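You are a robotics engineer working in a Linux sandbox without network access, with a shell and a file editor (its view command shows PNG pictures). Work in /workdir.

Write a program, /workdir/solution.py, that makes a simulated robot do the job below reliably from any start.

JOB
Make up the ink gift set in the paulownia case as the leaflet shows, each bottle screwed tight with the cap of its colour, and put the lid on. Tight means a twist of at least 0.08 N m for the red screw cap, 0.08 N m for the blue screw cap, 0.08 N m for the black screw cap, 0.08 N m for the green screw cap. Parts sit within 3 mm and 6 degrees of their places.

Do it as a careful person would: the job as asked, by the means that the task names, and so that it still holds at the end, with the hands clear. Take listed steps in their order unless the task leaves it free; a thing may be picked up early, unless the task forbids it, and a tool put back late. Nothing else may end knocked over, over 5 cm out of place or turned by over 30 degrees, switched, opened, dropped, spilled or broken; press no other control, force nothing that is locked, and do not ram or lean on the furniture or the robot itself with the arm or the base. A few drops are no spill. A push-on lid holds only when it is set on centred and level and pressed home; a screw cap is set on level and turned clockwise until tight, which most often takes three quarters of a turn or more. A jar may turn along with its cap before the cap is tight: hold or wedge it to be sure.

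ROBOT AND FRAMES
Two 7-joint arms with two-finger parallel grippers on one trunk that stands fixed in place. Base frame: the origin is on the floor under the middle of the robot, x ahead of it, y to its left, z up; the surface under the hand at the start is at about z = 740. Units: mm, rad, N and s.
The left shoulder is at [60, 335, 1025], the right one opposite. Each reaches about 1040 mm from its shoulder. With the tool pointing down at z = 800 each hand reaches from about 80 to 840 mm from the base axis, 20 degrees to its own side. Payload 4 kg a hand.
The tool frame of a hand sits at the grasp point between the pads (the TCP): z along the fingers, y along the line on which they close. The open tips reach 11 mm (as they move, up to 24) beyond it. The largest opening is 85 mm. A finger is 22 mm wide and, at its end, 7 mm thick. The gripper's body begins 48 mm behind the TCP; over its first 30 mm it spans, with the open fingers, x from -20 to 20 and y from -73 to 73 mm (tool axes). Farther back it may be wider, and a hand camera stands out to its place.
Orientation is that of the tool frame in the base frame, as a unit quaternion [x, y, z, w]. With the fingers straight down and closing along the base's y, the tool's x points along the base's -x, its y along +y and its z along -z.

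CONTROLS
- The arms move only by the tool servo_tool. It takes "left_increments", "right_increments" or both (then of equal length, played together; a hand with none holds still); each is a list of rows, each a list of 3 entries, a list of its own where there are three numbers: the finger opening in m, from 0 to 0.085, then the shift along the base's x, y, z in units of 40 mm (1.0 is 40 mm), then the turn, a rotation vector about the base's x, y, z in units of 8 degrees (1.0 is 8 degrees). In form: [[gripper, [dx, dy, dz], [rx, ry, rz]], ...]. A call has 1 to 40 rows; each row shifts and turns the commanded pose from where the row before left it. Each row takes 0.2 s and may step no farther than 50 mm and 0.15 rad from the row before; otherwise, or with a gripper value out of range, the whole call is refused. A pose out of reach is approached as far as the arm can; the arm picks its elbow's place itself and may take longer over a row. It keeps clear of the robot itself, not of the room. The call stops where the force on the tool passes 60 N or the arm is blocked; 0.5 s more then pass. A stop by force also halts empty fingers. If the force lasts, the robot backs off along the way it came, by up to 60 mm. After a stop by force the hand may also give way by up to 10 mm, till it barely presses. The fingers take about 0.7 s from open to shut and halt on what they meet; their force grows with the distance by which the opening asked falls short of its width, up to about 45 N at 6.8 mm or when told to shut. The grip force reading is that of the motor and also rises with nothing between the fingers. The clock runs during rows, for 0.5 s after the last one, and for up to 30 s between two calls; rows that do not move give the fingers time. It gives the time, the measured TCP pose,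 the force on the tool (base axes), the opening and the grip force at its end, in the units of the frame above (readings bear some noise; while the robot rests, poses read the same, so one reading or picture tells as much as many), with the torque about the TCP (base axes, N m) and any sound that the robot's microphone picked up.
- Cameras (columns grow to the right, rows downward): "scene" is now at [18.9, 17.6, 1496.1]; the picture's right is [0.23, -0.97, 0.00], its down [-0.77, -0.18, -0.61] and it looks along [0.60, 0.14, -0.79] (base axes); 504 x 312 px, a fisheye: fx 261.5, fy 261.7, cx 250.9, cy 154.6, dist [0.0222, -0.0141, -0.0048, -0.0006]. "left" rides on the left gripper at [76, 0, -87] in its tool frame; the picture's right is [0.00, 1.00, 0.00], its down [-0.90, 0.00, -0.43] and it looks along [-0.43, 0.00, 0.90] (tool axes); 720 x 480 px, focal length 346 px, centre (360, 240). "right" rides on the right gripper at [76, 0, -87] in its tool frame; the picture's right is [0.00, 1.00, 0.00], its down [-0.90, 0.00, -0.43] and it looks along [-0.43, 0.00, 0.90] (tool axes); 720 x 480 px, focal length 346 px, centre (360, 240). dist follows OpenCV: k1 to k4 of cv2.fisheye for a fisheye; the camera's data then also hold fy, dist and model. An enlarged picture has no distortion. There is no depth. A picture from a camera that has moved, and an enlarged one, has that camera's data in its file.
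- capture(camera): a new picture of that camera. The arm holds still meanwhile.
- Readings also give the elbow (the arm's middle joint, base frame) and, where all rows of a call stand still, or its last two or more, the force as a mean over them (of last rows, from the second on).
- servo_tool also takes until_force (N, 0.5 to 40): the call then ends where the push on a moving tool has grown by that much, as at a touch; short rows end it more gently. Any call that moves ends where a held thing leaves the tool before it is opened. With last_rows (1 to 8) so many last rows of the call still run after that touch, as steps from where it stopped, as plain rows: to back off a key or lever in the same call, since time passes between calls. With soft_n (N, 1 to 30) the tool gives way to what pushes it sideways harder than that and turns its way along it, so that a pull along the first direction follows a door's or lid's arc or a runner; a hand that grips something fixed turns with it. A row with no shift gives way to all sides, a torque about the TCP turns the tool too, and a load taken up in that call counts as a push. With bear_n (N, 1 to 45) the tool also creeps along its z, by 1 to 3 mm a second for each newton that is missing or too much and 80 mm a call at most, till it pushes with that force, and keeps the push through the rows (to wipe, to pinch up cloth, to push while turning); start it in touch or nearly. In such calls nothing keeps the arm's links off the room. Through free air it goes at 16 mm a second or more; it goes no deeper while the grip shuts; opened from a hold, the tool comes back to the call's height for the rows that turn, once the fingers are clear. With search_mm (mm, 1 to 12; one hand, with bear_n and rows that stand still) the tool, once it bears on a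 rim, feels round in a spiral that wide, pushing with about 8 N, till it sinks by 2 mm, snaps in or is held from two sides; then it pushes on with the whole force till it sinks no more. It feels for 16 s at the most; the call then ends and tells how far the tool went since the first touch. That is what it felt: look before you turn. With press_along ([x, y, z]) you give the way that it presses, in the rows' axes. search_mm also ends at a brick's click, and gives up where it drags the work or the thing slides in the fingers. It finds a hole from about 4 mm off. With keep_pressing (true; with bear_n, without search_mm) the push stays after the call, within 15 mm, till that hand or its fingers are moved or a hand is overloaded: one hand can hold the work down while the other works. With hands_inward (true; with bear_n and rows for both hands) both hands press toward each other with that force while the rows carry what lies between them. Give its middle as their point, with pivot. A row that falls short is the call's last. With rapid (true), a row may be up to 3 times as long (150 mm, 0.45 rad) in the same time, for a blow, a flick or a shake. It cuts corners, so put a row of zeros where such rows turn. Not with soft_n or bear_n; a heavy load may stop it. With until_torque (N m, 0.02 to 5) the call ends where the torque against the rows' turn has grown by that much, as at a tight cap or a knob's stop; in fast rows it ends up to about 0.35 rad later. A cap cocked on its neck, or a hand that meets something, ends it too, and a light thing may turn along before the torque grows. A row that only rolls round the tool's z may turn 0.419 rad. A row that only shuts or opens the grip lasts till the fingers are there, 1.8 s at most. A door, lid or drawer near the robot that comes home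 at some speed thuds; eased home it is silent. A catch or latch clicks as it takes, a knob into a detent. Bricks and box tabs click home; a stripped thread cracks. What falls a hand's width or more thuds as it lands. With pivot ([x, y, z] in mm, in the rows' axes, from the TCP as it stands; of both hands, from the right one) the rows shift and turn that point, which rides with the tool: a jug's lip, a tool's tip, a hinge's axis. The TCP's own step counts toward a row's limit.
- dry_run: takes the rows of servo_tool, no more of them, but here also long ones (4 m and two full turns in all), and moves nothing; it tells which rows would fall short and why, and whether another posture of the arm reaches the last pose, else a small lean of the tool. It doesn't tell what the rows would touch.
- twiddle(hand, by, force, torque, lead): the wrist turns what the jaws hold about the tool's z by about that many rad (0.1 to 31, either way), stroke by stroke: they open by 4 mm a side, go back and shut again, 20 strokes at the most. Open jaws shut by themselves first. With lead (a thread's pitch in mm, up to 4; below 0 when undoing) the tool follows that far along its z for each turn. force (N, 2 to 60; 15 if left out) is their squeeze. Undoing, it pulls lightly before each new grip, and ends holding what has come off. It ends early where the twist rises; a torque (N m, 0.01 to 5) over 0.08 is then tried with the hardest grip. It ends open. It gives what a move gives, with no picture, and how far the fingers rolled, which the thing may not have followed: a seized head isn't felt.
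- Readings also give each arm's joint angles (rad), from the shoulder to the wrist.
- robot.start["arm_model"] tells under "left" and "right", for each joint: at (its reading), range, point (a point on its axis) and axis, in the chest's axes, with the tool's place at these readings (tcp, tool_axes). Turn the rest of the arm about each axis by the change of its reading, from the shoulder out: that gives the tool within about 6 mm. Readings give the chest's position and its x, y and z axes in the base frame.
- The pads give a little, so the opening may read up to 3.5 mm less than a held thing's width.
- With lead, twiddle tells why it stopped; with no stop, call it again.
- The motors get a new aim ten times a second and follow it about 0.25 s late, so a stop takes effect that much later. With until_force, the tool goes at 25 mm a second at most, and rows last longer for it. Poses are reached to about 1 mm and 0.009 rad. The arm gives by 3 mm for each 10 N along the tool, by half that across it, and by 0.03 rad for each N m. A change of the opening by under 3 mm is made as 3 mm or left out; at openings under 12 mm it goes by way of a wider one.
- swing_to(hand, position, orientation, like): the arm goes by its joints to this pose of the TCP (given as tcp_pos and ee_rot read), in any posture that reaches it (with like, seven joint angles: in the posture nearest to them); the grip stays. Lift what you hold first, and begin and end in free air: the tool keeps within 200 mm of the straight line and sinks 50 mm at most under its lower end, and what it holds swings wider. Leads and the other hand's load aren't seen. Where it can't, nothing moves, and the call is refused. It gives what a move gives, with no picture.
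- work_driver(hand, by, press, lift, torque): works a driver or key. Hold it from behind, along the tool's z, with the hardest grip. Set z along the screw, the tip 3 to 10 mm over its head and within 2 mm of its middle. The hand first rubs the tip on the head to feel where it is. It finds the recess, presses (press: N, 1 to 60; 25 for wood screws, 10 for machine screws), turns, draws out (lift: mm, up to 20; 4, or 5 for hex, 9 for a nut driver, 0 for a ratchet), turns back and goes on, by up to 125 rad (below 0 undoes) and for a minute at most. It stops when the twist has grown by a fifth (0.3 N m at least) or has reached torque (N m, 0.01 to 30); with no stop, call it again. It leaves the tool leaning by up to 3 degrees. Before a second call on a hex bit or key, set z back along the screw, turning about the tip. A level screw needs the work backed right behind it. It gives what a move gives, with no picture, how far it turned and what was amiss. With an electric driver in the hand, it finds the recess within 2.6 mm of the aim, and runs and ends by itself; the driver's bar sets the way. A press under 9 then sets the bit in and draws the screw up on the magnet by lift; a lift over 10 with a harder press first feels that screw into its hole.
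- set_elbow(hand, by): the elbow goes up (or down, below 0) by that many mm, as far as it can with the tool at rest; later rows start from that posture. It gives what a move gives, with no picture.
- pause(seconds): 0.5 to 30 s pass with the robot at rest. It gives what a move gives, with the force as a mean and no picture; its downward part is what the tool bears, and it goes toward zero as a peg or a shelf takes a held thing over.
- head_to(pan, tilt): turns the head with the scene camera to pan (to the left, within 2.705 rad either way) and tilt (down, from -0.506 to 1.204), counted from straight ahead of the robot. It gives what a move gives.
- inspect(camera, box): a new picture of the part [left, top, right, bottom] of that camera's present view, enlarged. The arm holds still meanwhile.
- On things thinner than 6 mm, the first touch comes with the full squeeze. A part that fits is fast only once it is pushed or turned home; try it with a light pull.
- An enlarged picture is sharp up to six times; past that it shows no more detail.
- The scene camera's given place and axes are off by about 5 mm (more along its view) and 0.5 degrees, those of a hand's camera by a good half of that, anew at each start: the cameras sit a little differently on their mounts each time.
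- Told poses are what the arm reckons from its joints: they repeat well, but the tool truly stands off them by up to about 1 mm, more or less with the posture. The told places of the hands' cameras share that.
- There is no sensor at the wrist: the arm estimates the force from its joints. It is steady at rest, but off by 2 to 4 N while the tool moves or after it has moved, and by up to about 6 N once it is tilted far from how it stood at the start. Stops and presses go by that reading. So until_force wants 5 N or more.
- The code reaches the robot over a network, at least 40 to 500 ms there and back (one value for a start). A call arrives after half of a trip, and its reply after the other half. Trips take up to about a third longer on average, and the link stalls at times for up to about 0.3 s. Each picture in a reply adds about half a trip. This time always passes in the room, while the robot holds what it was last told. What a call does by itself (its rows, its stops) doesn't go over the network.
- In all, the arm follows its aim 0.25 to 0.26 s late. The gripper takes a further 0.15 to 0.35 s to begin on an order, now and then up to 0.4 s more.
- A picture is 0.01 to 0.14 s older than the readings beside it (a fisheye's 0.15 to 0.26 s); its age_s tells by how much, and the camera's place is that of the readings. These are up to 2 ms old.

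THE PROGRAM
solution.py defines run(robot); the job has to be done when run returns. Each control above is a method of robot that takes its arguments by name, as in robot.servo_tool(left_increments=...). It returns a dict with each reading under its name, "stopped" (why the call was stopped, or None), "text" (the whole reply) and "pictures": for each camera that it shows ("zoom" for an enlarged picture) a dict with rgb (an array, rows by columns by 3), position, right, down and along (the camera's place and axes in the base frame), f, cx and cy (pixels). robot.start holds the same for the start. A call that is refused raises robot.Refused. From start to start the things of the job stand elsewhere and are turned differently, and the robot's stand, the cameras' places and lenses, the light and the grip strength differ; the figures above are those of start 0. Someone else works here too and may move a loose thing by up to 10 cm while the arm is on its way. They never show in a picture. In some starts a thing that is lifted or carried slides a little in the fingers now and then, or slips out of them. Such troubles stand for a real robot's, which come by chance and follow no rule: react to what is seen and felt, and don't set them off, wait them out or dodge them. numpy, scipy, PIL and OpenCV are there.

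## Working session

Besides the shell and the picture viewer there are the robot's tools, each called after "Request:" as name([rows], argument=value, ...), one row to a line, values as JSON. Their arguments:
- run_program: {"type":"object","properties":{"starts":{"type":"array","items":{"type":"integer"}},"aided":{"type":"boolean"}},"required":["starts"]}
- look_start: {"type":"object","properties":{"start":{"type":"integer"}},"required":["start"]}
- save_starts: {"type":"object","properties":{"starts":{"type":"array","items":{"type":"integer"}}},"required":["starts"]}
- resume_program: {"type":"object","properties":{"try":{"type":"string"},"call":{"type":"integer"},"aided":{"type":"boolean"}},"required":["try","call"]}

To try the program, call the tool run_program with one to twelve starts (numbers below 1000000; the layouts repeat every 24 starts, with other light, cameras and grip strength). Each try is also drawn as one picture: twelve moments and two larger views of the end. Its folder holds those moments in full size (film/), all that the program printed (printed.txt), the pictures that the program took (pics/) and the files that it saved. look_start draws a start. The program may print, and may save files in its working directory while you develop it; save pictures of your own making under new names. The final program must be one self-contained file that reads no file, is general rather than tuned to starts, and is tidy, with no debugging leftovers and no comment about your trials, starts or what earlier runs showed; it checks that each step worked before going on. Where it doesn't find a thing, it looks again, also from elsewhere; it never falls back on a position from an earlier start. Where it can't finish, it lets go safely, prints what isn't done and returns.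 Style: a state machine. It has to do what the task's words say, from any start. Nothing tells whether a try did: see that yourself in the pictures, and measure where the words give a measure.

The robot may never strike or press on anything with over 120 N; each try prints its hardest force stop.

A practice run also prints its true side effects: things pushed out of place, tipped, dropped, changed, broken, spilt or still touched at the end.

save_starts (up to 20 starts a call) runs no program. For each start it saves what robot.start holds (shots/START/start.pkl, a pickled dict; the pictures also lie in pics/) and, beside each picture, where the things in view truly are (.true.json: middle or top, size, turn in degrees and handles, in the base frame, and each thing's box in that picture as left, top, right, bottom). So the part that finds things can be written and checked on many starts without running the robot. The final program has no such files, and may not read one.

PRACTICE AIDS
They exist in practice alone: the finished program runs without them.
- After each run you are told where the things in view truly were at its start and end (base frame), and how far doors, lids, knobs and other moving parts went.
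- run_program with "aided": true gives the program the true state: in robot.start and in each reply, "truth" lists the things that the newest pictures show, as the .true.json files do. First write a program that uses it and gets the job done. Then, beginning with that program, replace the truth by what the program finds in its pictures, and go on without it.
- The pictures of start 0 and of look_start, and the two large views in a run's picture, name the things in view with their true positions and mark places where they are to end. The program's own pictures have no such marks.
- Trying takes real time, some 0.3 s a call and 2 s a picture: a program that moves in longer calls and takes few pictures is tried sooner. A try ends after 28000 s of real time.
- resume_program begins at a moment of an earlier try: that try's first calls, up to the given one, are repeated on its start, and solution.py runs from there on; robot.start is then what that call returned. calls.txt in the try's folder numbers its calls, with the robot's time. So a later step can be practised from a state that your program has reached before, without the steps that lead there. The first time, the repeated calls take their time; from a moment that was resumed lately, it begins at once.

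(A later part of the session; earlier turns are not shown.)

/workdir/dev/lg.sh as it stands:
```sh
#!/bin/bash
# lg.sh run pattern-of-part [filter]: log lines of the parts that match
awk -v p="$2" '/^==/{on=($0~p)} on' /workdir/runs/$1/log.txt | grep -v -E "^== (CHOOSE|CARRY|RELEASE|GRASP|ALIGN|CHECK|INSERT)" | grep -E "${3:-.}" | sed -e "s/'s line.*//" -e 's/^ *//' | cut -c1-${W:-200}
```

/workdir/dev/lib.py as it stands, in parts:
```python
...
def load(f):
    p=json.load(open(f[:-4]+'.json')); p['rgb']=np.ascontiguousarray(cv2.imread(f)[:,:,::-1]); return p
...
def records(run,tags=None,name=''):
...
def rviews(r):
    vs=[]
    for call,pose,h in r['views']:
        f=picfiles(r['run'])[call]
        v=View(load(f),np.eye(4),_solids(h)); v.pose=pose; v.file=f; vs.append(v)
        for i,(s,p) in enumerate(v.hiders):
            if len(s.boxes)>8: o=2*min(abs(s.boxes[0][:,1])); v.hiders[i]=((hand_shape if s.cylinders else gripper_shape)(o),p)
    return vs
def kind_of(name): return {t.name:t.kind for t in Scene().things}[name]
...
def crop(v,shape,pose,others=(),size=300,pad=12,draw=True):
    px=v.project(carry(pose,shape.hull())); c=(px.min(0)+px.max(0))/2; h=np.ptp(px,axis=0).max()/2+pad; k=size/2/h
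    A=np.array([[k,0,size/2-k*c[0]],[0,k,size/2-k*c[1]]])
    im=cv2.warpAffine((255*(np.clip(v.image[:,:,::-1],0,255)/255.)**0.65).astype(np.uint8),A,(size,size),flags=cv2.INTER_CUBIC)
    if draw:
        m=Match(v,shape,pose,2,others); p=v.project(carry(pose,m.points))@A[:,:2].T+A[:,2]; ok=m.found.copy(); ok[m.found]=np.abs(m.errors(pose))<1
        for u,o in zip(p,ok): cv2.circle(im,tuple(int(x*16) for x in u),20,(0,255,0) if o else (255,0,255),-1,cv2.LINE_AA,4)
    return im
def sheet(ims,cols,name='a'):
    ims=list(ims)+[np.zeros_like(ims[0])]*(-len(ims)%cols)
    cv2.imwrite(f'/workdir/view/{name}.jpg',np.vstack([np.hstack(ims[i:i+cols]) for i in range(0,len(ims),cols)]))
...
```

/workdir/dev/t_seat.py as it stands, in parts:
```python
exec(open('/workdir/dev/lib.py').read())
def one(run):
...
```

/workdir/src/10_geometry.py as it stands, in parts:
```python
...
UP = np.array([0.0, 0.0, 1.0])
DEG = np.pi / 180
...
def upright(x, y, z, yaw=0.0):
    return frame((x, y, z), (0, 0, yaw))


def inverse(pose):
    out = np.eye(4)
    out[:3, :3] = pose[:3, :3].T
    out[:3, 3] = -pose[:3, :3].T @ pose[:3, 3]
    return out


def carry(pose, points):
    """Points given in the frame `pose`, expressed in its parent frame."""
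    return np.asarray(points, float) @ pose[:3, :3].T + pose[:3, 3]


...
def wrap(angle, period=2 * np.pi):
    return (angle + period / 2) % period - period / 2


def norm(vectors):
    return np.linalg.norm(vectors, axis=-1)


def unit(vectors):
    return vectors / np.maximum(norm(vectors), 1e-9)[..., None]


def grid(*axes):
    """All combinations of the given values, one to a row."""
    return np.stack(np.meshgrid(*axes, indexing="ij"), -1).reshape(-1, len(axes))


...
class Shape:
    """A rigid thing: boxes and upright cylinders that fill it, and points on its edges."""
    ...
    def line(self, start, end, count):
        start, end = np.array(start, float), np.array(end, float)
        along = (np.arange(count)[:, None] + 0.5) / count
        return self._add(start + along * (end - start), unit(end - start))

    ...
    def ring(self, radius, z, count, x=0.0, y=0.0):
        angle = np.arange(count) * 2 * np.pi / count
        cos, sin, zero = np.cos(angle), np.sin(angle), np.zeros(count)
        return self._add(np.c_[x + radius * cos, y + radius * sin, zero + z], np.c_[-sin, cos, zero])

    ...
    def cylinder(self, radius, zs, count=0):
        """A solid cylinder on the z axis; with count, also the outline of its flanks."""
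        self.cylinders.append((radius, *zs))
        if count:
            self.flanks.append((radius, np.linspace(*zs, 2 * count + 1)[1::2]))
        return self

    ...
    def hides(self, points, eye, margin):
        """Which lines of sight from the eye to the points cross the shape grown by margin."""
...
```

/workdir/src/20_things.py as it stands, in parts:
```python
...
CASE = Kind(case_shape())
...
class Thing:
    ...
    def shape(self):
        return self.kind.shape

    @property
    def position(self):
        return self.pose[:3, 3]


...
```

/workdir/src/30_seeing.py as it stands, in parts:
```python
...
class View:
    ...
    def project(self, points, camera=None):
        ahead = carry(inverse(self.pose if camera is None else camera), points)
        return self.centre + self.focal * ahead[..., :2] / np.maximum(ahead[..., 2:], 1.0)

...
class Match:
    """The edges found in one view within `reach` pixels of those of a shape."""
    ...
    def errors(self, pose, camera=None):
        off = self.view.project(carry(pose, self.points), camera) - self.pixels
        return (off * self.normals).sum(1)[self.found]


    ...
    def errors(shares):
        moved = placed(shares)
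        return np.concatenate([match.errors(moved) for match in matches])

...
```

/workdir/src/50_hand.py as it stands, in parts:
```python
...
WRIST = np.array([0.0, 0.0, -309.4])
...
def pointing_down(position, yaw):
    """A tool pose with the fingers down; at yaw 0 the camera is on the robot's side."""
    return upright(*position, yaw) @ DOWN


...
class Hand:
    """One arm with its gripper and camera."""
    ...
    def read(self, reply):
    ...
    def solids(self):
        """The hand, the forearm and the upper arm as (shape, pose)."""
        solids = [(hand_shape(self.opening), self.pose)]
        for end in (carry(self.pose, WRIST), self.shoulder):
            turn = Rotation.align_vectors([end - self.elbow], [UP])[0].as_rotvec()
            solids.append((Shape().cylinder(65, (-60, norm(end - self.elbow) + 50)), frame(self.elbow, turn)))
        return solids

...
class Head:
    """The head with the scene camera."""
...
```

Request:
run_program(starts=[4,5,6,7,13,14], aided=true)

```text
start 4: the program ran to its end; ended at 1565 s after 928 calls; force stops 0; side effects: none; picture: runs/017_start4/film.png
truly, at the start (base frame, mm): long divider middle [737.0, 286.0, 763.0], turned -77.0 degrees; short divider middle [674.0, 364.0, 763.0], turned 13.0 degrees; short divider middle [687.0, 305.0, 763.0], turned 13.0 degrees; short divider middle [700.0, 247.0, 763.0], turned 13.0 degrees; short divider middle [714.0, 188.0, 763.0], turned 13.0 degrees; square red ink bottle middle [413.0, -111.0, 765.0], turned 156.0 degrees; square blue ink bottle middle [301.0, 266.0, 765.0], turned 81.0 degrees; square black ink bottle middle [497.0, 355.0, 765.0], turned 74.0 degrees; square green ink bottle middle [539.0, 505.0, 765.0],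 turned 30.0 degrees; porcelain rinse cup middle [535.0, -367.0, 764.0], turned 108.0 degrees; flocked pen bed middle [634.0, -455.0, 752.0], turned -3.0 degrees; gift glass pen middle [642.0, -36.0, 757.0], turned -86.0 degrees; paulownia case lid middle [728.0, -346.0, 766.0], turned -2.0 degrees; red screw cap middle [497.0, -286.0, 748.0], turned -9.0 degrees; blue screw cap middle [723.0, -17.0, 748.0], turned 25.0 degrees; black screw cap middle [434.0, -494.0, 748.0], turned 148.0 degrees
truly, at the end (base frame, mm): long divider middle [549.0, -52.0, 760.0], turned -93.0 degrees; short divider middle [527.0, 22.0, 760.0], turned -2.0 degrees; short divider middle [525.0, -26.0, 760.0], turned -3.0 degrees; short divider middle [523.0, -75.0, 760.0], turned -2.0 degrees; short divider middle [521.0, -124.0, 760.0], turned -2.0 degrees; square red ink bottle middle [529.0, 47.0, 770.0], turned -92.0 degrees; square blue ink bottle middle [527.0, -2.0, 770.0], turned -93.0 degrees; square black ink bottle middle [525.0, -51.0, 770.0], turned -94.0 degrees; square green ink bottle middle [522.0, -99.0, 770.0], turned -92.0 degrees; flocked pen bed middle [569.0, -53.0, 757.0], turned -92.0 degrees; gift glass pen middle [569.0, -54.0, 767.0], turned -93.0 degrees; paulownia case lid middle [544.0, -52.0, 794.0], turned 87.0 degrees; red screw cap middle [529.0, 47.0, 791.0], turned -160.0 degrees; blue screw cap middle [526.0, -2.0, 791.0], turned -140.0 degrees; green screw cap middle [522.0, -99.0, 791.0], turned 132.0 degrees

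start 5: the program ran to its end; ended at 1137 s after 609 calls; force stops 0; side effects: none; picture: runs/017_start5/film.png
truly, at the start (base frame, mm): long divider middle [714.0, 395.0, 763.0], turned -95.0 degrees; short divider middle [678.0, 489.0, 763.0], turned -5.0 degrees; short divider middle [672.0, 429.0, 763.0], turned -5.0 degrees; short divider middle [667.0, 369.0, 763.0], turned -5.0 degrees; short divider middle [662.0, 309.0, 763.0], turned -5.0 degrees; square red ink bottle middle [439.0, 92.0, 765.0], turned 157.0 degrees; square blue ink bottle middle [759.0, 73.0, 765.0], turned -60.0 degrees; square black ink bottle middle [564.0, 325.0, 765.0], turned -66.0 degrees; square green ink bottle middle [526.0, 411.0, 765.0], turned -169.0 degrees; porcelain rinse cup middle [304.0, 18.0, 764.0], turned -47.0 degrees; flocked pen bed middle [442.0, -216.0, 752.0], turned -151.0 degrees; gift glass pen middle [682.0, 69.0, 757.0], turned -88.0 degrees; paulownia case lid middle [778.0, -240.0, 766.0], turned -15.0 degrees; red screw cap middle [440.0, -371.0, 748.0], turned 154.0 degrees; blue screw cap middle [690.0, -66.0, 748.0], turned -81.0 degrees; black screw cap middle [559.0, -83.0, 748.0], turned 85.0 degrees
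truly, at the end (base frame, mm): long divider middle [539.0, 96.0, 760.0], turned -95.0 degrees; short divider middle [521.0, 171.0, 760.0], turned -5.0 degrees; short divider middle [517.0, 122.0, 760.0], turned -5.0 degrees; short divider middle [513.0, 73.0, 760.0], turned -5.0 degrees; short divider middle [509.0, 25.0, 760.0], turned -5.0 degrees; square red ink bottle middle [523.0, 195.0, 770.0], turned -96.0 degrees; square blue ink bottle middle [518.0, 146.0, 770.0], turned -95.0 degrees; square black ink bottle middle [515.0, 97.0, 770.0], turned -94.0 degrees; square green ink bottle middle [510.0, 49.0, 770.0], turned -95.0 degrees; porcelain rinse cup middle [304.0, 18.0, 764.0], turned -47.0 degrees; flocked pen bed middle [559.0, 94.0, 757.0], turned -95.0 degrees; gift glass pen middle [558.0, 93.0, 767.0], turned -94.0 degrees; paulownia case lid middle [778.0, -240.0, 766.0], turned -15.0 degrees; red screw cap middle [523.0, 195.0, 791.0], turned 13.0 degrees; black screw cap middle [559.0, -83.0, 748.0], turned 85.0 degrees; green screw cap middle [437.0, -37.0, 748.0], turned -144.0 degrees
Not done: blue cap, black cap, green cap, cup, lid

start 6: the program ran to its end; ended at 1648 s after 912 calls; force stops 0; side effects: none; picture: runs/017_start6/film.png
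truly, at the start (base frame, mm): long divider middle [760.0, 425.0, 763.0], turned -89.0 degrees; short divider middle [715.0, 515.0, 763.0], turned 1.0 degrees; short divider middle [716.0, 455.0, 763.0], turned 1.0 degrees; short divider middle [717.0, 395.0, 763.0], turned 1.0 degrees; short divider middle [717.0, 335.0, 763.0], turned 1.0 degrees; square red ink bottle middle [415.0, 398.0, 765.0], turned 134.0 degrees; square blue ink bottle middle [599.0, 307.0, 765.0], turned -180.0 degrees; square black ink bottle middle [408.0, 305.0, 765.0], turned -163.0 degrees; square green ink bottle middle [523.0, 320.0, 765.0], turned 48.0 degrees; porcelain rinse cup middle [677.0, -75.0, 764.0], turned -179.0 degrees; flocked pen bed middle [598.0, -233.0, 752.0], turned 115.0 degrees; gift glass pen middle [672.0, 40.0, 757.0], turned -102.0 degrees; paulownia case lid middle [793.0, -306.0, 766.0], turned -117.0 degrees; red screw cap middle [487.0, -80.0, 748.0], turned -2.0 degrees; blue screw cap middle [741.0, -44.0, 748.0], turned 77.0 degrees; black screw cap middle [381.0, 25.0, 748.0], turned 64.0 degrees
truly, at the end (base frame, mm): paulownia case lid middle [542.0, 101.0, 794.0], turned 86.0 degrees

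start 7: the program ran to its end; ended at 1624 s after 878 calls; force stops 0; side effects: none; picture: runs/017_start7/film.png
truly, at the start (base frame, mm): long divider middle [714.0, 371.0, 763.0], turned -94.0 degrees; short divider middle [677.0, 465.0, 763.0], turned -4.0 degrees; short divider middle [672.0, 405.0, 763.0], turned -4.0 degrees; short divider middle [667.0, 345.0, 763.0], turned -4.0 degrees; short divider middle [663.0, 285.0, 763.0], turned -4.0 degrees; square red ink bottle middle [570.0, 281.0, 765.0], turned 180.0 degrees; square blue ink bottle middle [477.0, 372.0, 765.0], turned -67.0 degrees; square black ink bottle middle [793.0, 325.0, 765.0], turned 16.0 degrees; square green ink bottle middle [519.0, 486.0, 765.0], turned 31.0 degrees; porcelain rinse cup middle [579.0, -139.0, 764.0], turned 86.0 degrees; flocked pen bed middle [467.0, -437.0, 752.0], turned -71.0 degrees; gift glass pen middle [672.0, 61.0, 757.0], turned -89.0 degrees; paulownia case lid middle [675.0, -316.0, 766.0], turned -96.0 degrees; red screw cap middle [657.0, -86.0, 748.0], turned -61.0 degrees; blue screw cap middle [741.0, 141.0, 748.0], turned -19.0 degrees; black screw cap middle [774.0, -256.0, 748.0], turned 112.0 degrees
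truly, at the end (base frame, mm): long divider middle [569.0, 48.0, 760.0], turned -95.0 degrees; short divider middle [550.0, 124.0, 760.0], turned -5.0 degrees; short divider middle [546.0, 75.0, 760.0], turned -5.0 degrees; short divider middle [542.0, 26.0, 760.0], turned -5.0 degrees; short divider middle [537.0, -23.0, 760.0], turned -5.0 degrees; square red ink bottle middle [553.0, 148.0, 770.0], turned -96.0 degrees; square blue ink bottle middle [548.0, 99.0, 770.0], turned -96.0 degrees; square black ink bottle middle [544.0, 51.0, 770.0], turned -95.0 degrees; square green ink bottle middle [540.0, 3.0, 770.0], turned -95.0 degrees; porcelain rinse cup middle [535.0, -47.0, 769.0], turned -79.0 degrees; flocked pen bed middle [588.0, 47.0, 757.0], turned -95.0 degrees; gift glass pen middle [587.0, 47.0, 767.0], turned -7.0 degrees; paulownia case lid middle [564.0, 48.0, 794.0], turned 85.0 degrees; red screw cap middle [553.0, 148.0, 791.0], turned 130.0 degrees; blue screw cap middle [548.0, 99.0, 791.0], turned 143.0 degrees; green screw cap middle [540.0, 3.0, 791.0], turned 109.0 degrees

start 13: the program ran to its end; ended at 818 s after 433 calls; force stops 0; side effects: none; picture: runs/017_start13/film.png
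truly, at the start (base frame, mm): long divider middle [742.0, 349.0, 763.0], turned -86.0 degrees; short divider middle [692.0, 436.0, 763.0], turned 4.0 degrees; short divider middle [696.0, 376.0, 763.0], turned 4.0 degrees; short divider middle [700.0, 316.0, 763.0], turned 4.0 degrees; short divider middle [704.0, 256.0, 763.0], turned 4.0 degrees; square red ink bottle middle [597.0, 276.0, 765.0], turned 163.0 degrees; square blue ink bottle middle [390.0, -34.0, 765.0], turned 103.0 degrees; square black ink bottle middle [666.0, 121.0, 765.0], turned -20.0 degrees; square green ink bottle middle [418.0, 316.0, 765.0], turned 38.0 degrees; porcelain rinse cup middle [431.0, -240.0, 764.0], turned 133.0 degrees; flocked pen bed middle [449.0, -327.0, 752.0], turned 8.0 degrees; gift glass pen middle [705.0, -48.0, 757.0], turned -59.0 degrees; paulownia case lid middle [701.0, -422.0, 766.0], turned 106.0 degrees; red screw cap middle [536.0, -218.0, 748.0], turned 34.0 degrees; blue screw cap middle [463.0, 65.0, 748.0], turned -162.0 degrees; black screw cap middle [329.0, -400.0, 748.0], turned 138.0 degrees
truly, at the end (base frame, mm): long divider middle [559.0, -1.0, 760.0], turned -91.0 degrees; short divider middle [535.0, 73.0, 760.0], turned -1.0 degrees; short divider middle [534.0, 23.0, 760.0], turned -1.0 degrees; short divider middle [533.0, -25.0, 760.0], turned -1.0 degrees; short divider middle [532.0, -74.0, 760.0], turned -1.0 degrees; square red ink bottle middle [536.0, 98.0, 770.0], turned -91.0 degrees; square blue ink bottle middle [535.0, 48.0, 770.0], turned -90.0 degrees; square black ink bottle middle [535.0, -1.0, 770.0], turned -91.0 degrees; square green ink bottle middle [533.0, -50.0, 770.0], turned -90.0 degrees; porcelain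 rinse cup middle [431.0, -240.0, 764.0], turned 133.0 degrees; flocked pen bed middle [578.0, -2.0, 757.0], turned -91.0 degrees; gift glass pen middle [578.0, -3.0, 767.0], turned -91.0 degrees; paulownia case lid middle [701.0, -422.0, 766.0], turned 106.0 degrees; red screw cap middle [536.0, -218.0, 748.0], turned 34.0 degrees; blue screw cap middle [463.0, 65.0, 748.0], turned -162.0 degrees; black screw cap middle [329.0, -400.0, 748.0], turned 138.0 degrees
Not done: red cap, blue cap, black cap, green cap, cup, lid

start 14: the program ran to its end; ended at 1634 s after 897 calls; force stops 0; side effects: pressed on wallx+ with the arm or base; picture: runs/017_start14/film.png
truly, at the start (base frame, mm): long divider middle [707.0, 279.0, 763.0], turned -103.0 degrees; short divider middle [684.0, 377.0, 763.0], turned -13.0 degrees; short divider middle [671.0, 319.0, 763.0], turned -13.0 degrees; short divider middle [657.0, 260.0, 763.0], turned -13.0 degrees; short divider middle [643.0, 202.0, 763.0], turned -13.0 degrees; square red ink bottle middle [494.0, 298.0, 765.0], turned -142.0 degrees; square blue ink bottle middle [317.0, 257.0, 765.0], turned -49.0 degrees; square black ink bottle middle [522.0, 213.0, 765.0], turned -128.0 degrees; square green ink bottle middle [431.0, 65.0, 765.0], turned -62.0 degrees; porcelain rinse cup middle [480.0, -335.0, 764.0], turned 108.0 degrees; flocked pen bed middle [555.0, -419.0, 752.0], turned -84.0 degrees; gift glass pen middle [670.0, -99.0, 757.0], turned -83.0 degrees; paulownia case lid middle [684.0, -347.0, 766.0], turned -83.0 degrees; red screw cap middle [431.0, -472.0, 748.0], turned 0.0 degrees; blue screw cap middle [450.0, -154.0, 748.0], turned 122.0 degrees; black screw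 cap middle [789.0, -320.0, 748.0], turned -139.0 degrees
truly, at the end (base frame, mm): long divider middle [535.0, -1.0, 760.0], turned -109.0 degrees; short divider middle [535.0, 76.0, 760.0], turned -18.0 degrees; short divider middle [519.0, 30.0, 760.0], turned -19.0 degrees; short divider middle [504.0, -17.0, 760.0], turned -18.0 degrees; short divider middle [488.0, -63.0, 760.0], turned -18.0 degrees; square red ink bottle middle [543.0, 99.0, 770.0], turned -110.0 degrees; square blue ink bottle middle [527.0, 53.0, 770.0], turned -109.0 degrees; square black ink bottle middle [511.0, 6.0, 770.0], turned -109.0 degrees; square green ink bottle middle [496.0, -39.0, 770.0], turned -108.0 degrees; flocked pen bed middle [553.0, -8.0, 757.0], turned -109.0 degrees; gift glass pen middle [553.0, -9.0, 767.0], turned -109.0 degrees; paulownia case lid middle [530.0, 0.0, 794.0], turned 71.0 degrees; red screw cap middle [543.0, 99.0, 791.0], turned -139.0 degrees; blue screw cap middle [527.0, 53.0, 791.0], turned -107.0 degrees; black screw cap middle [511.0, 6.0, 791.0], turned 54.0 degrees; green screw cap middle [496.0, -39.0, 791.0], turned 151.0 degrees
```

```bash
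cd /workdir; W=130 dev/lg.sh 017_start5 'blue cap' | grep -v -E "register|anchor" | head -24; echo; W=130 dev/lg.sh 017_start13 'red cap' | head -8; echo; grep -n -E "stopped|short|sound" runs/017_start14/log.txt | grep -v -E "torque grew|FORCE|divider" | cut -c1-250 | head
```

```text
== FIND blue cap call 576 t 1078
locate blue cap 0.76/0.80 [689.9 -66.0] T:[-0.10 0.00 -0.13] yaw 81.0 tilt 0
grasp right [689.9 -66.0 766.7] -15.00 [-0.00 -0.00 -0.00] True
refine [0.35 -0.17 0.34 0.00 -0.00 -0.00] 0.56 T:[0.25 -0.17 0.21] yaw 81.0 tilt 0 d307
== FIND blue cap call 580 t 1089
locate blue cap 0.76/0.73 [690.0 -65.9] 0.15/0.29 [715.0 -80.2] T:[0.05 0.06 -0.15] yaw 81.0 tilt 0
grasp right [690.0 -65.9 766.7] -15.00 [-0.00 -0.00 0.00] True
refine [0.13 -0.33 0.37 0.00 -0.00 -0.00] 0.48 T:[0.17 -0.28 0.21] yaw 81.0 tilt 0 d308
== FIND blue cap call 584 t 1095
locate blue cap 0.76/0.74 [690.1 -66.3] 0.16/0.27 [713.6 -83.2] T:[0.09 -0.30 -0.16] yaw 81.0 tilt 0
grasp right [690.1 -66.3 766.7] -15.00 [-0.00 -0.00 -0.00] True
refine [0.10 0.32 0.40 -0.00 -0.00 -0.00] 0.50 T:[0.19 0.02 0.24] yaw 81.0 tilt 0 d309
== FIND blue cap call 588 t 1101
locate blue cap 0.75/0.71 [690.2 -66.1] 0.16/0.26 [700.6 -87.4] T:[0.17 -0.14 -0.16] yaw 81.0 tilt 0
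grasp right [690.2 -66.1 766.7] -15.00 [-0.00 -0.00 -0.00] True
refine [-0.10 -0.12 0.35 -0.00 -0.00 -0.00] 0.52 T:[0.07 -0.26 0.19] yaw 81.0 tilt 0 d310
== FIND blue cap call 592 t 1107
locate blue cap 0.75/0.69 [690.1 -66.1] 0.16/0.31 [701.0 -87.4] T:[0.14 -0.10 -0.17] yaw 81.0 tilt 0
grasp right [690.1 -66.1 766.7] -15.00 [-0.00 -0.00 0.00] True
refine [0.12 -0.40 0.32 0.00 -0.00 -0.00] 0.56 T:[0.26 -0.51 0.15] yaw 81.0 tilt 0 d311
== FIND blue cap call 596 t 1113
locate blue cap 0.75/0.72 [690.1 -65.9] T:[0.09 0.09 -0.16] yaw 81.0 tilt 0
grasp right [690.1 -65.9 766.7] -15.00 [-0.00 -0.00 -0.00] True
refine [0.00 -0.23 0.36 0.00 -0.00 -0.00] 0.56 T:[0.09 -0.14 0.20] yaw 81.0 tilt 0 d312

== FIND red cap call 399 t 758
locate red cap 0.81/0.79 [536.9 -218.5] T:[0.89 -0.50 -0.17] yaw -34.0 tilt 0
grasp right [536.9 -218.5 766.7] -15.00 [-0.00 -0.00 -0.00] True
refine [-0.08 -0.35 0.31 0.00 -0.00 -0.00] 0.56 T:[0.81 -0.84 0.14] yaw -34.0 tilt 0 d260
== FIND red cap call 404 t 770
locate red cap 0.81/0.79 [536.6 -218.6] T:[0.63 -0.56 -0.17] yaw -34.0 tilt 0
grasp right [536.6 -218.6 766.7] -15.00 [-0.00 -0.00 -0.00] True
refine [0.01 0.26 0.35 -0.00 -0.00 -0.00] 0.35 T:[0.65 -0.29 0.18] yaw -34.0 tilt 0 d261

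392:   the right upper arm leant on something, up to 119 N / hardest press of base, trunk or arm so far: 114 N / stops so far: 1 / stopped in row 7 (right hand): the arm was blocked (upper arm on something outside); the commanded pose is now the meas
395:   the right upper arm leant on something, up to 50 N / hardest press of base, trunk or arm so far: 114 N / stops so far: 2 / stopped in row 3 (right hand): the arm was blocked; the commanded pose is now the measured one
400:   the right upper arm leant on something, up to 135 N / hardest press of base, trunk or arm so far: 131 N / stops so far: 3 / stopped in row 3 (right hand): the arm was blocked (upper arm on something outside); the commanded pose is now the meas
401:   the right upper arm leant on something, up to 121 N / hardest press of base, trunk or arm so far: 131 N / stops so far: 4 / stopped in row 2 (right hand): the arm was blocked (upper arm on something outside); the commanded pose is now the meas
402:   the right upper arm leant on something, up to 102 N / hardest press of base, trunk or arm so far: 131 N / stops so far: 5 / stopped in row 1 (right hand): the arm was blocked (upper arm on something outside); the commanded pose is now the meas
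```

View /workdir/runs/017_start14/film.png

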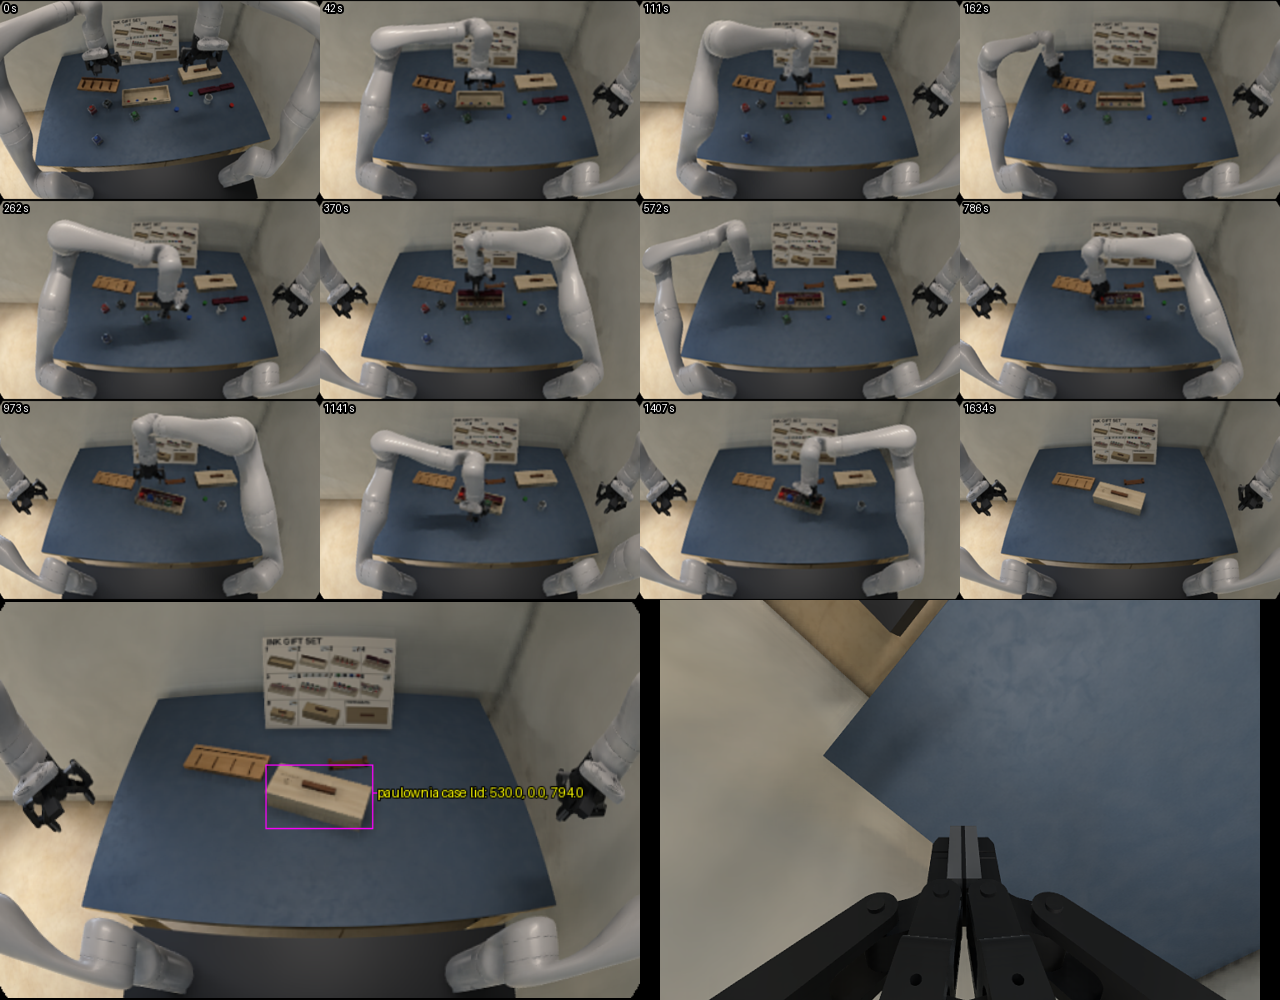

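```bash
cd /workdir && sed -n '388,394p' runs/017_start14/log.txt | cut -c1-100; cat > /tmp/a.py <<'EOF'
exec(open('/workdir/dev/lib.py').read())
ims=[]
for k in (14,5,6,4,0,7,9,16):
    p=load(f'/workdir/shots/{k}/pics/000_scene.png')
    xs=np.arange(1300,-100,-6.);ys=np.arange(1150,-1150,-6.)
    P=grid(xs,ys,[740])-p['position']; c=np.c_[P@p['right'],P@p['down'],P@p['along']]
    r=norm(c[:,:2]); th=np.arctan2(r,c[:,2]); d=p['dist']; td=th*(1+d[0]*th**2+d[1]*th**4+d[2]*th**6+d[3]*th**8)
    uv=(c[:,:2]/r[:,None]*td[:,None]*p['f']+[p['cx'],p['cy']]).reshape(len(xs),len(ys),2).astype(np.float32)
    im=cv2.remap(p['rgb'][:,:,::-1].copy(),uv,None,cv2.INTER_LINEAR); im=(255*(im/255.)**.7).astype(np.uint8)
    for y in (700,-700): cv2.line(im,(int((1150-y)/6),0),(int((1150-y)/6),len(xs)),(0,0,255),1)
    cv2.putText(im,str(k),(5,20),0,.6,(0,255,255),1); ims.append(im)
sheet(ims,4)
EOF
python3 /tmp/a.py
```

```text
== FIND red cap call 386 t 684
   locate red cap 0.83/0.77 [431.4 -472.0] T:[0.37 -0.01 -0.12] yaw 0.0 tilt 0
== GRASP red cap call 389 t 692
   grasp right [431.4 -472.0 766.7] -60.00 [-0.00 -0.00 0.00] True
   the right upper arm leant on something, up to 119 N / hardest press of base, trunk or arm so far:
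   refine [-0.38 0.37 0.32 -0.00 -0.00 -0.00] 0.59 T:[-0.02 0.36 0.20] yaw -0.0 tilt 0 d249
== FIND red cap call 391 t 696
```

View /workdir/view/a.jpg

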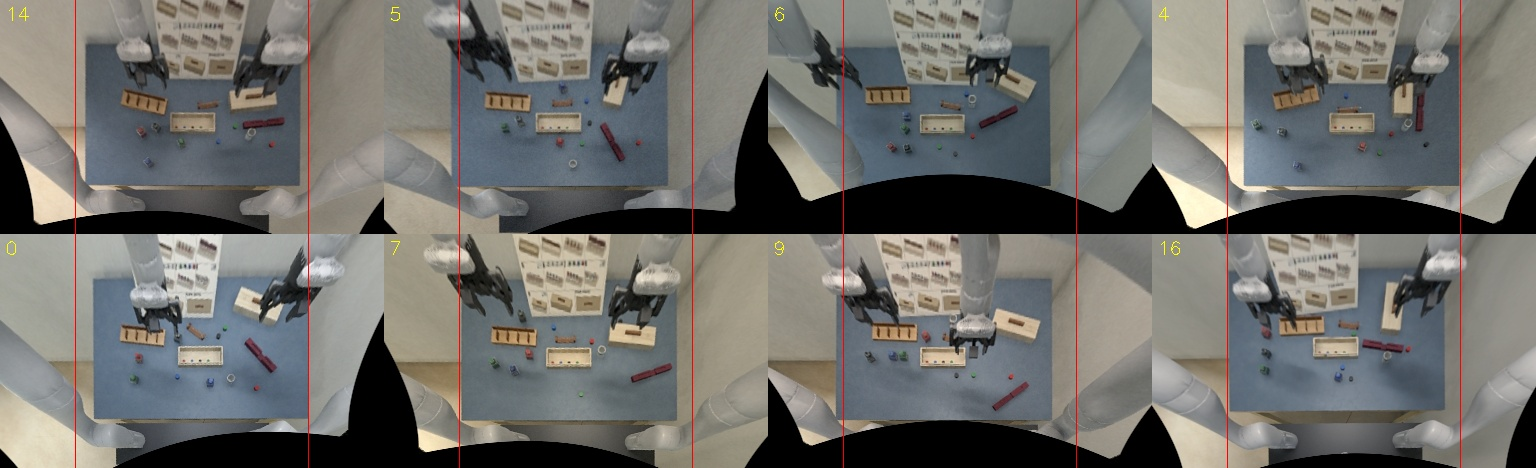

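```bash
cd /workdir && cat > /tmp/a.py <<'EOF'
exec(open('/workdir/dev/lib.py').read())
class R: start=pickle.load(open('/workdir/shots/0/start.pkl','rb'))
def elbow(h,tool,sw):
    w=carry(tool,WRIST)-h.shoulder; d=norm(w); ax=w/d; a=(420.8**2-314.4**2+d*d)/2/d; r=np.sqrt(max(420.8**2-a*a,0))
    out=h.side*unit(np.cross(UP,ax)); up=np.cross(ax,out)*h.side
    return h.shoulder+a*ax+r*(np.cos(sw)*up+np.sin(sw)*out)
for name in ('left','right'):
    h=Hand(R,name); print(name,norm(h.elbow-h.shoulder),norm(h.elbow-carry(h.pose,WRIST)))
    for cx,cy in ((550,-50),(550,100),(600,0)):
        case=upright(cx,cy,740,-90*DEG); pts=carry(case,CASE.shape.points); row=[]
        for sw in (-30,-15,0,15):
            w=[]
            for c in (-98,0,98):
                p=carry(case,(c,-20,70)); h.pose=pointing_down(p+30*UP,np.pi); h.elbow=elbow(h,h.pose,sw*DEG)
                q=np.vstack([p+grid([0],(-20,0,20),[0]),pts]); hid=np.zeros(len(q),bool)
                for s,po in h.solids()[1:]: b=inverse(po); hid|=s.hides(carry(b,q),carry(b,Head.EYE),1)
                w.append('%d/%.1f'%(hid[:3].sum(),hid[3:].mean()))
            row.append(' '.join(w))
        print(cx,cy,' | '.join(row))
ims=[]
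for run,n in (('017_start5','blue cap'),('017_start13','red cap'),('017_start14','red cap')):
    for r in records(run,['refine'],n)[:2]:
        for v in rviews(r): ims.append(crop(v,kind_of(n).shape,r['pose'],r['others'],260,8))
sheet(ims,6)
EOF
python3 /tmp/a.py
```

```text
left 420.10977136934105 315.03664941657036
550 -50 0/0.0 0/0.3 0/0.6 | 0/0.0 0/0.0 0/0.3 | 0/0.0 0/0.0 0/0.0 | 0/0.0 0/0.0 0/0.0
550 100 0/0.0 0/0.1 0/0.5 | 0/0.0 0/0.0 0/0.0 | 0/0.0 0/0.0 0/0.0 | 0/0.0 0/0.0 0/0.0
600 0 0/0.0 0/0.2 0/0.5 | 0/0.0 0/0.0 0/0.2 | 0/0.0 0/0.0 0/0.0 | 0/0.0 0/0.0 0/0.0
right 419.27677016500684 313.8786573350797
550 -50 0/0.6 0/0.2 0/0.0 | 0/0.0 0/0.0 0/0.0 | 0/0.0 0/0.0 0/0.0 | 0/0.0 0/0.0 0/0.0
550 100 0/0.5 0/0.3 0/0.0 | 0/0.3 0/0.0 0/0.0 | 0/0.2 0/0.0 0/0.0 | 0/0.1 0/0.0 0/0.0
600 0 0/0.5 0/0.2 0/0.0 | 0/0.2 0/0.0 0/0.0 | 0/0.0 0/0.0 0/0.0 | 0/0.0 0/0.0 0/0.0
```

View /workdir/view/a.jpg

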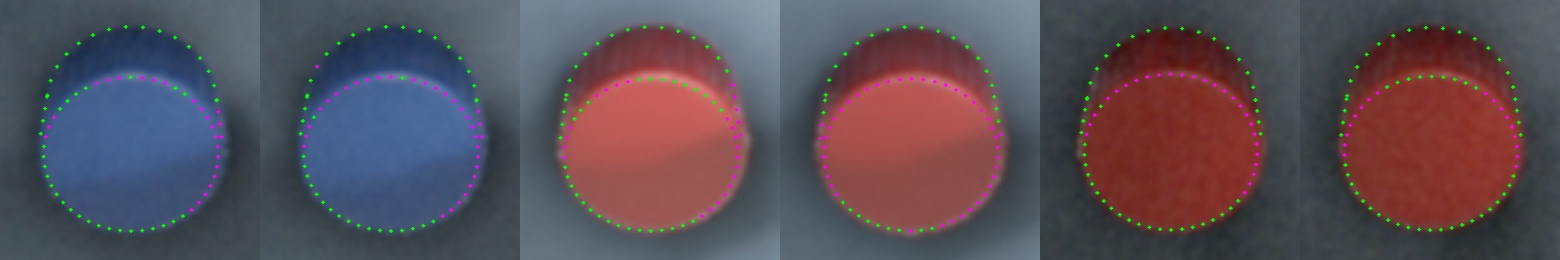

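```bash
cd /workdir && cat > /tmp/a.py <<'EOF'
exec(open('/workdir/dev/lib.py').read())
acc=collections.defaultdict(list)
for run in ['017_start%d'%k for k in (4,5,6,7,14)]+['016_start%d'%k for k in (0,1,2,3)]:
  for r in records(run,['refine','inhand'],'cap')[::2]:
    if r['tag']=='refine' and r['pose'][2,3]>745: continue
    pose=r['poses'][0].copy()
    if r['tag']=='refine': pose[2,3]=740
    for i,v in enumerate(rviews(r)):
      eye=carry(inverse(pose),v.eye)
      for nm,sh in (('top',Shape().ring(12.1,15.8,48)),('foot',Shape().ring(12.4,0,48).cylinder(12.4,(0,15.5)))):
        m=Match(v,sh,pose,3,[]); 
        if not len(m.points): continue
        out=v.project(carry(pose,m.points*(1+1/12.1,1+1/12.1,1)))-v.project(carry(pose,m.points))
        e=-m.errors(pose)/(out*m.normals).sum(1)[m.found]
        az=np.abs(wrap(np.arctan2(m.points[:,1],m.points[:,0])-np.arctan2(eye[1],eye[0])))[m.found]
        for a,x in zip(az,e): acc[r['tag'],i,nm,int(a/DEG/22.501)].append(x)
for key in dict.fromkeys(k[:3] for k in acc):
    print(key,' '.join('%5.2f±%.2f'%(np.median(a),np.subtract(*np.percentile(a,[75,25]))/1.35) if len(a:=acc[key+(b,)])>15 else '    -     ' for b in range(8)))
EOF
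export OMP_NUM_THREADS=1 OPENBLAS_NUM_THREADS=1; python3 /tmp/a.py
```

```text
('refine', 0, 'top')  0.17±0.18  0.15±0.22  0.10±0.43  0.53±0.37  0.26±0.27  0.12±0.21  0.08±0.23  0.07±0.26
('refine', 0, 'foot') -0.08±0.18 -0.08±0.16 -0.04±0.20  0.10±0.24     -          -          -          -     
('inhand', 0, 'top') -0.09±0.32 -0.18±0.47 -0.36±0.26  0.05±0.32 -0.06±0.33 -0.22±0.23     -          -     
('inhand', 0, 'foot')  0.05±0.16  0.01±0.25 -0.07±0.18 -0.06±0.22     -          -          -          -     
('inhand', 1, 'top') -0.39±0.34 -0.21±0.36 -0.22±0.38 -0.19±0.70  0.02±0.21  0.12±0.37     -          -     
('inhand', 1, 'foot')  0.17±0.27  0.20±0.34  0.07±0.21 -0.02±0.26     -          -          -          -     
```

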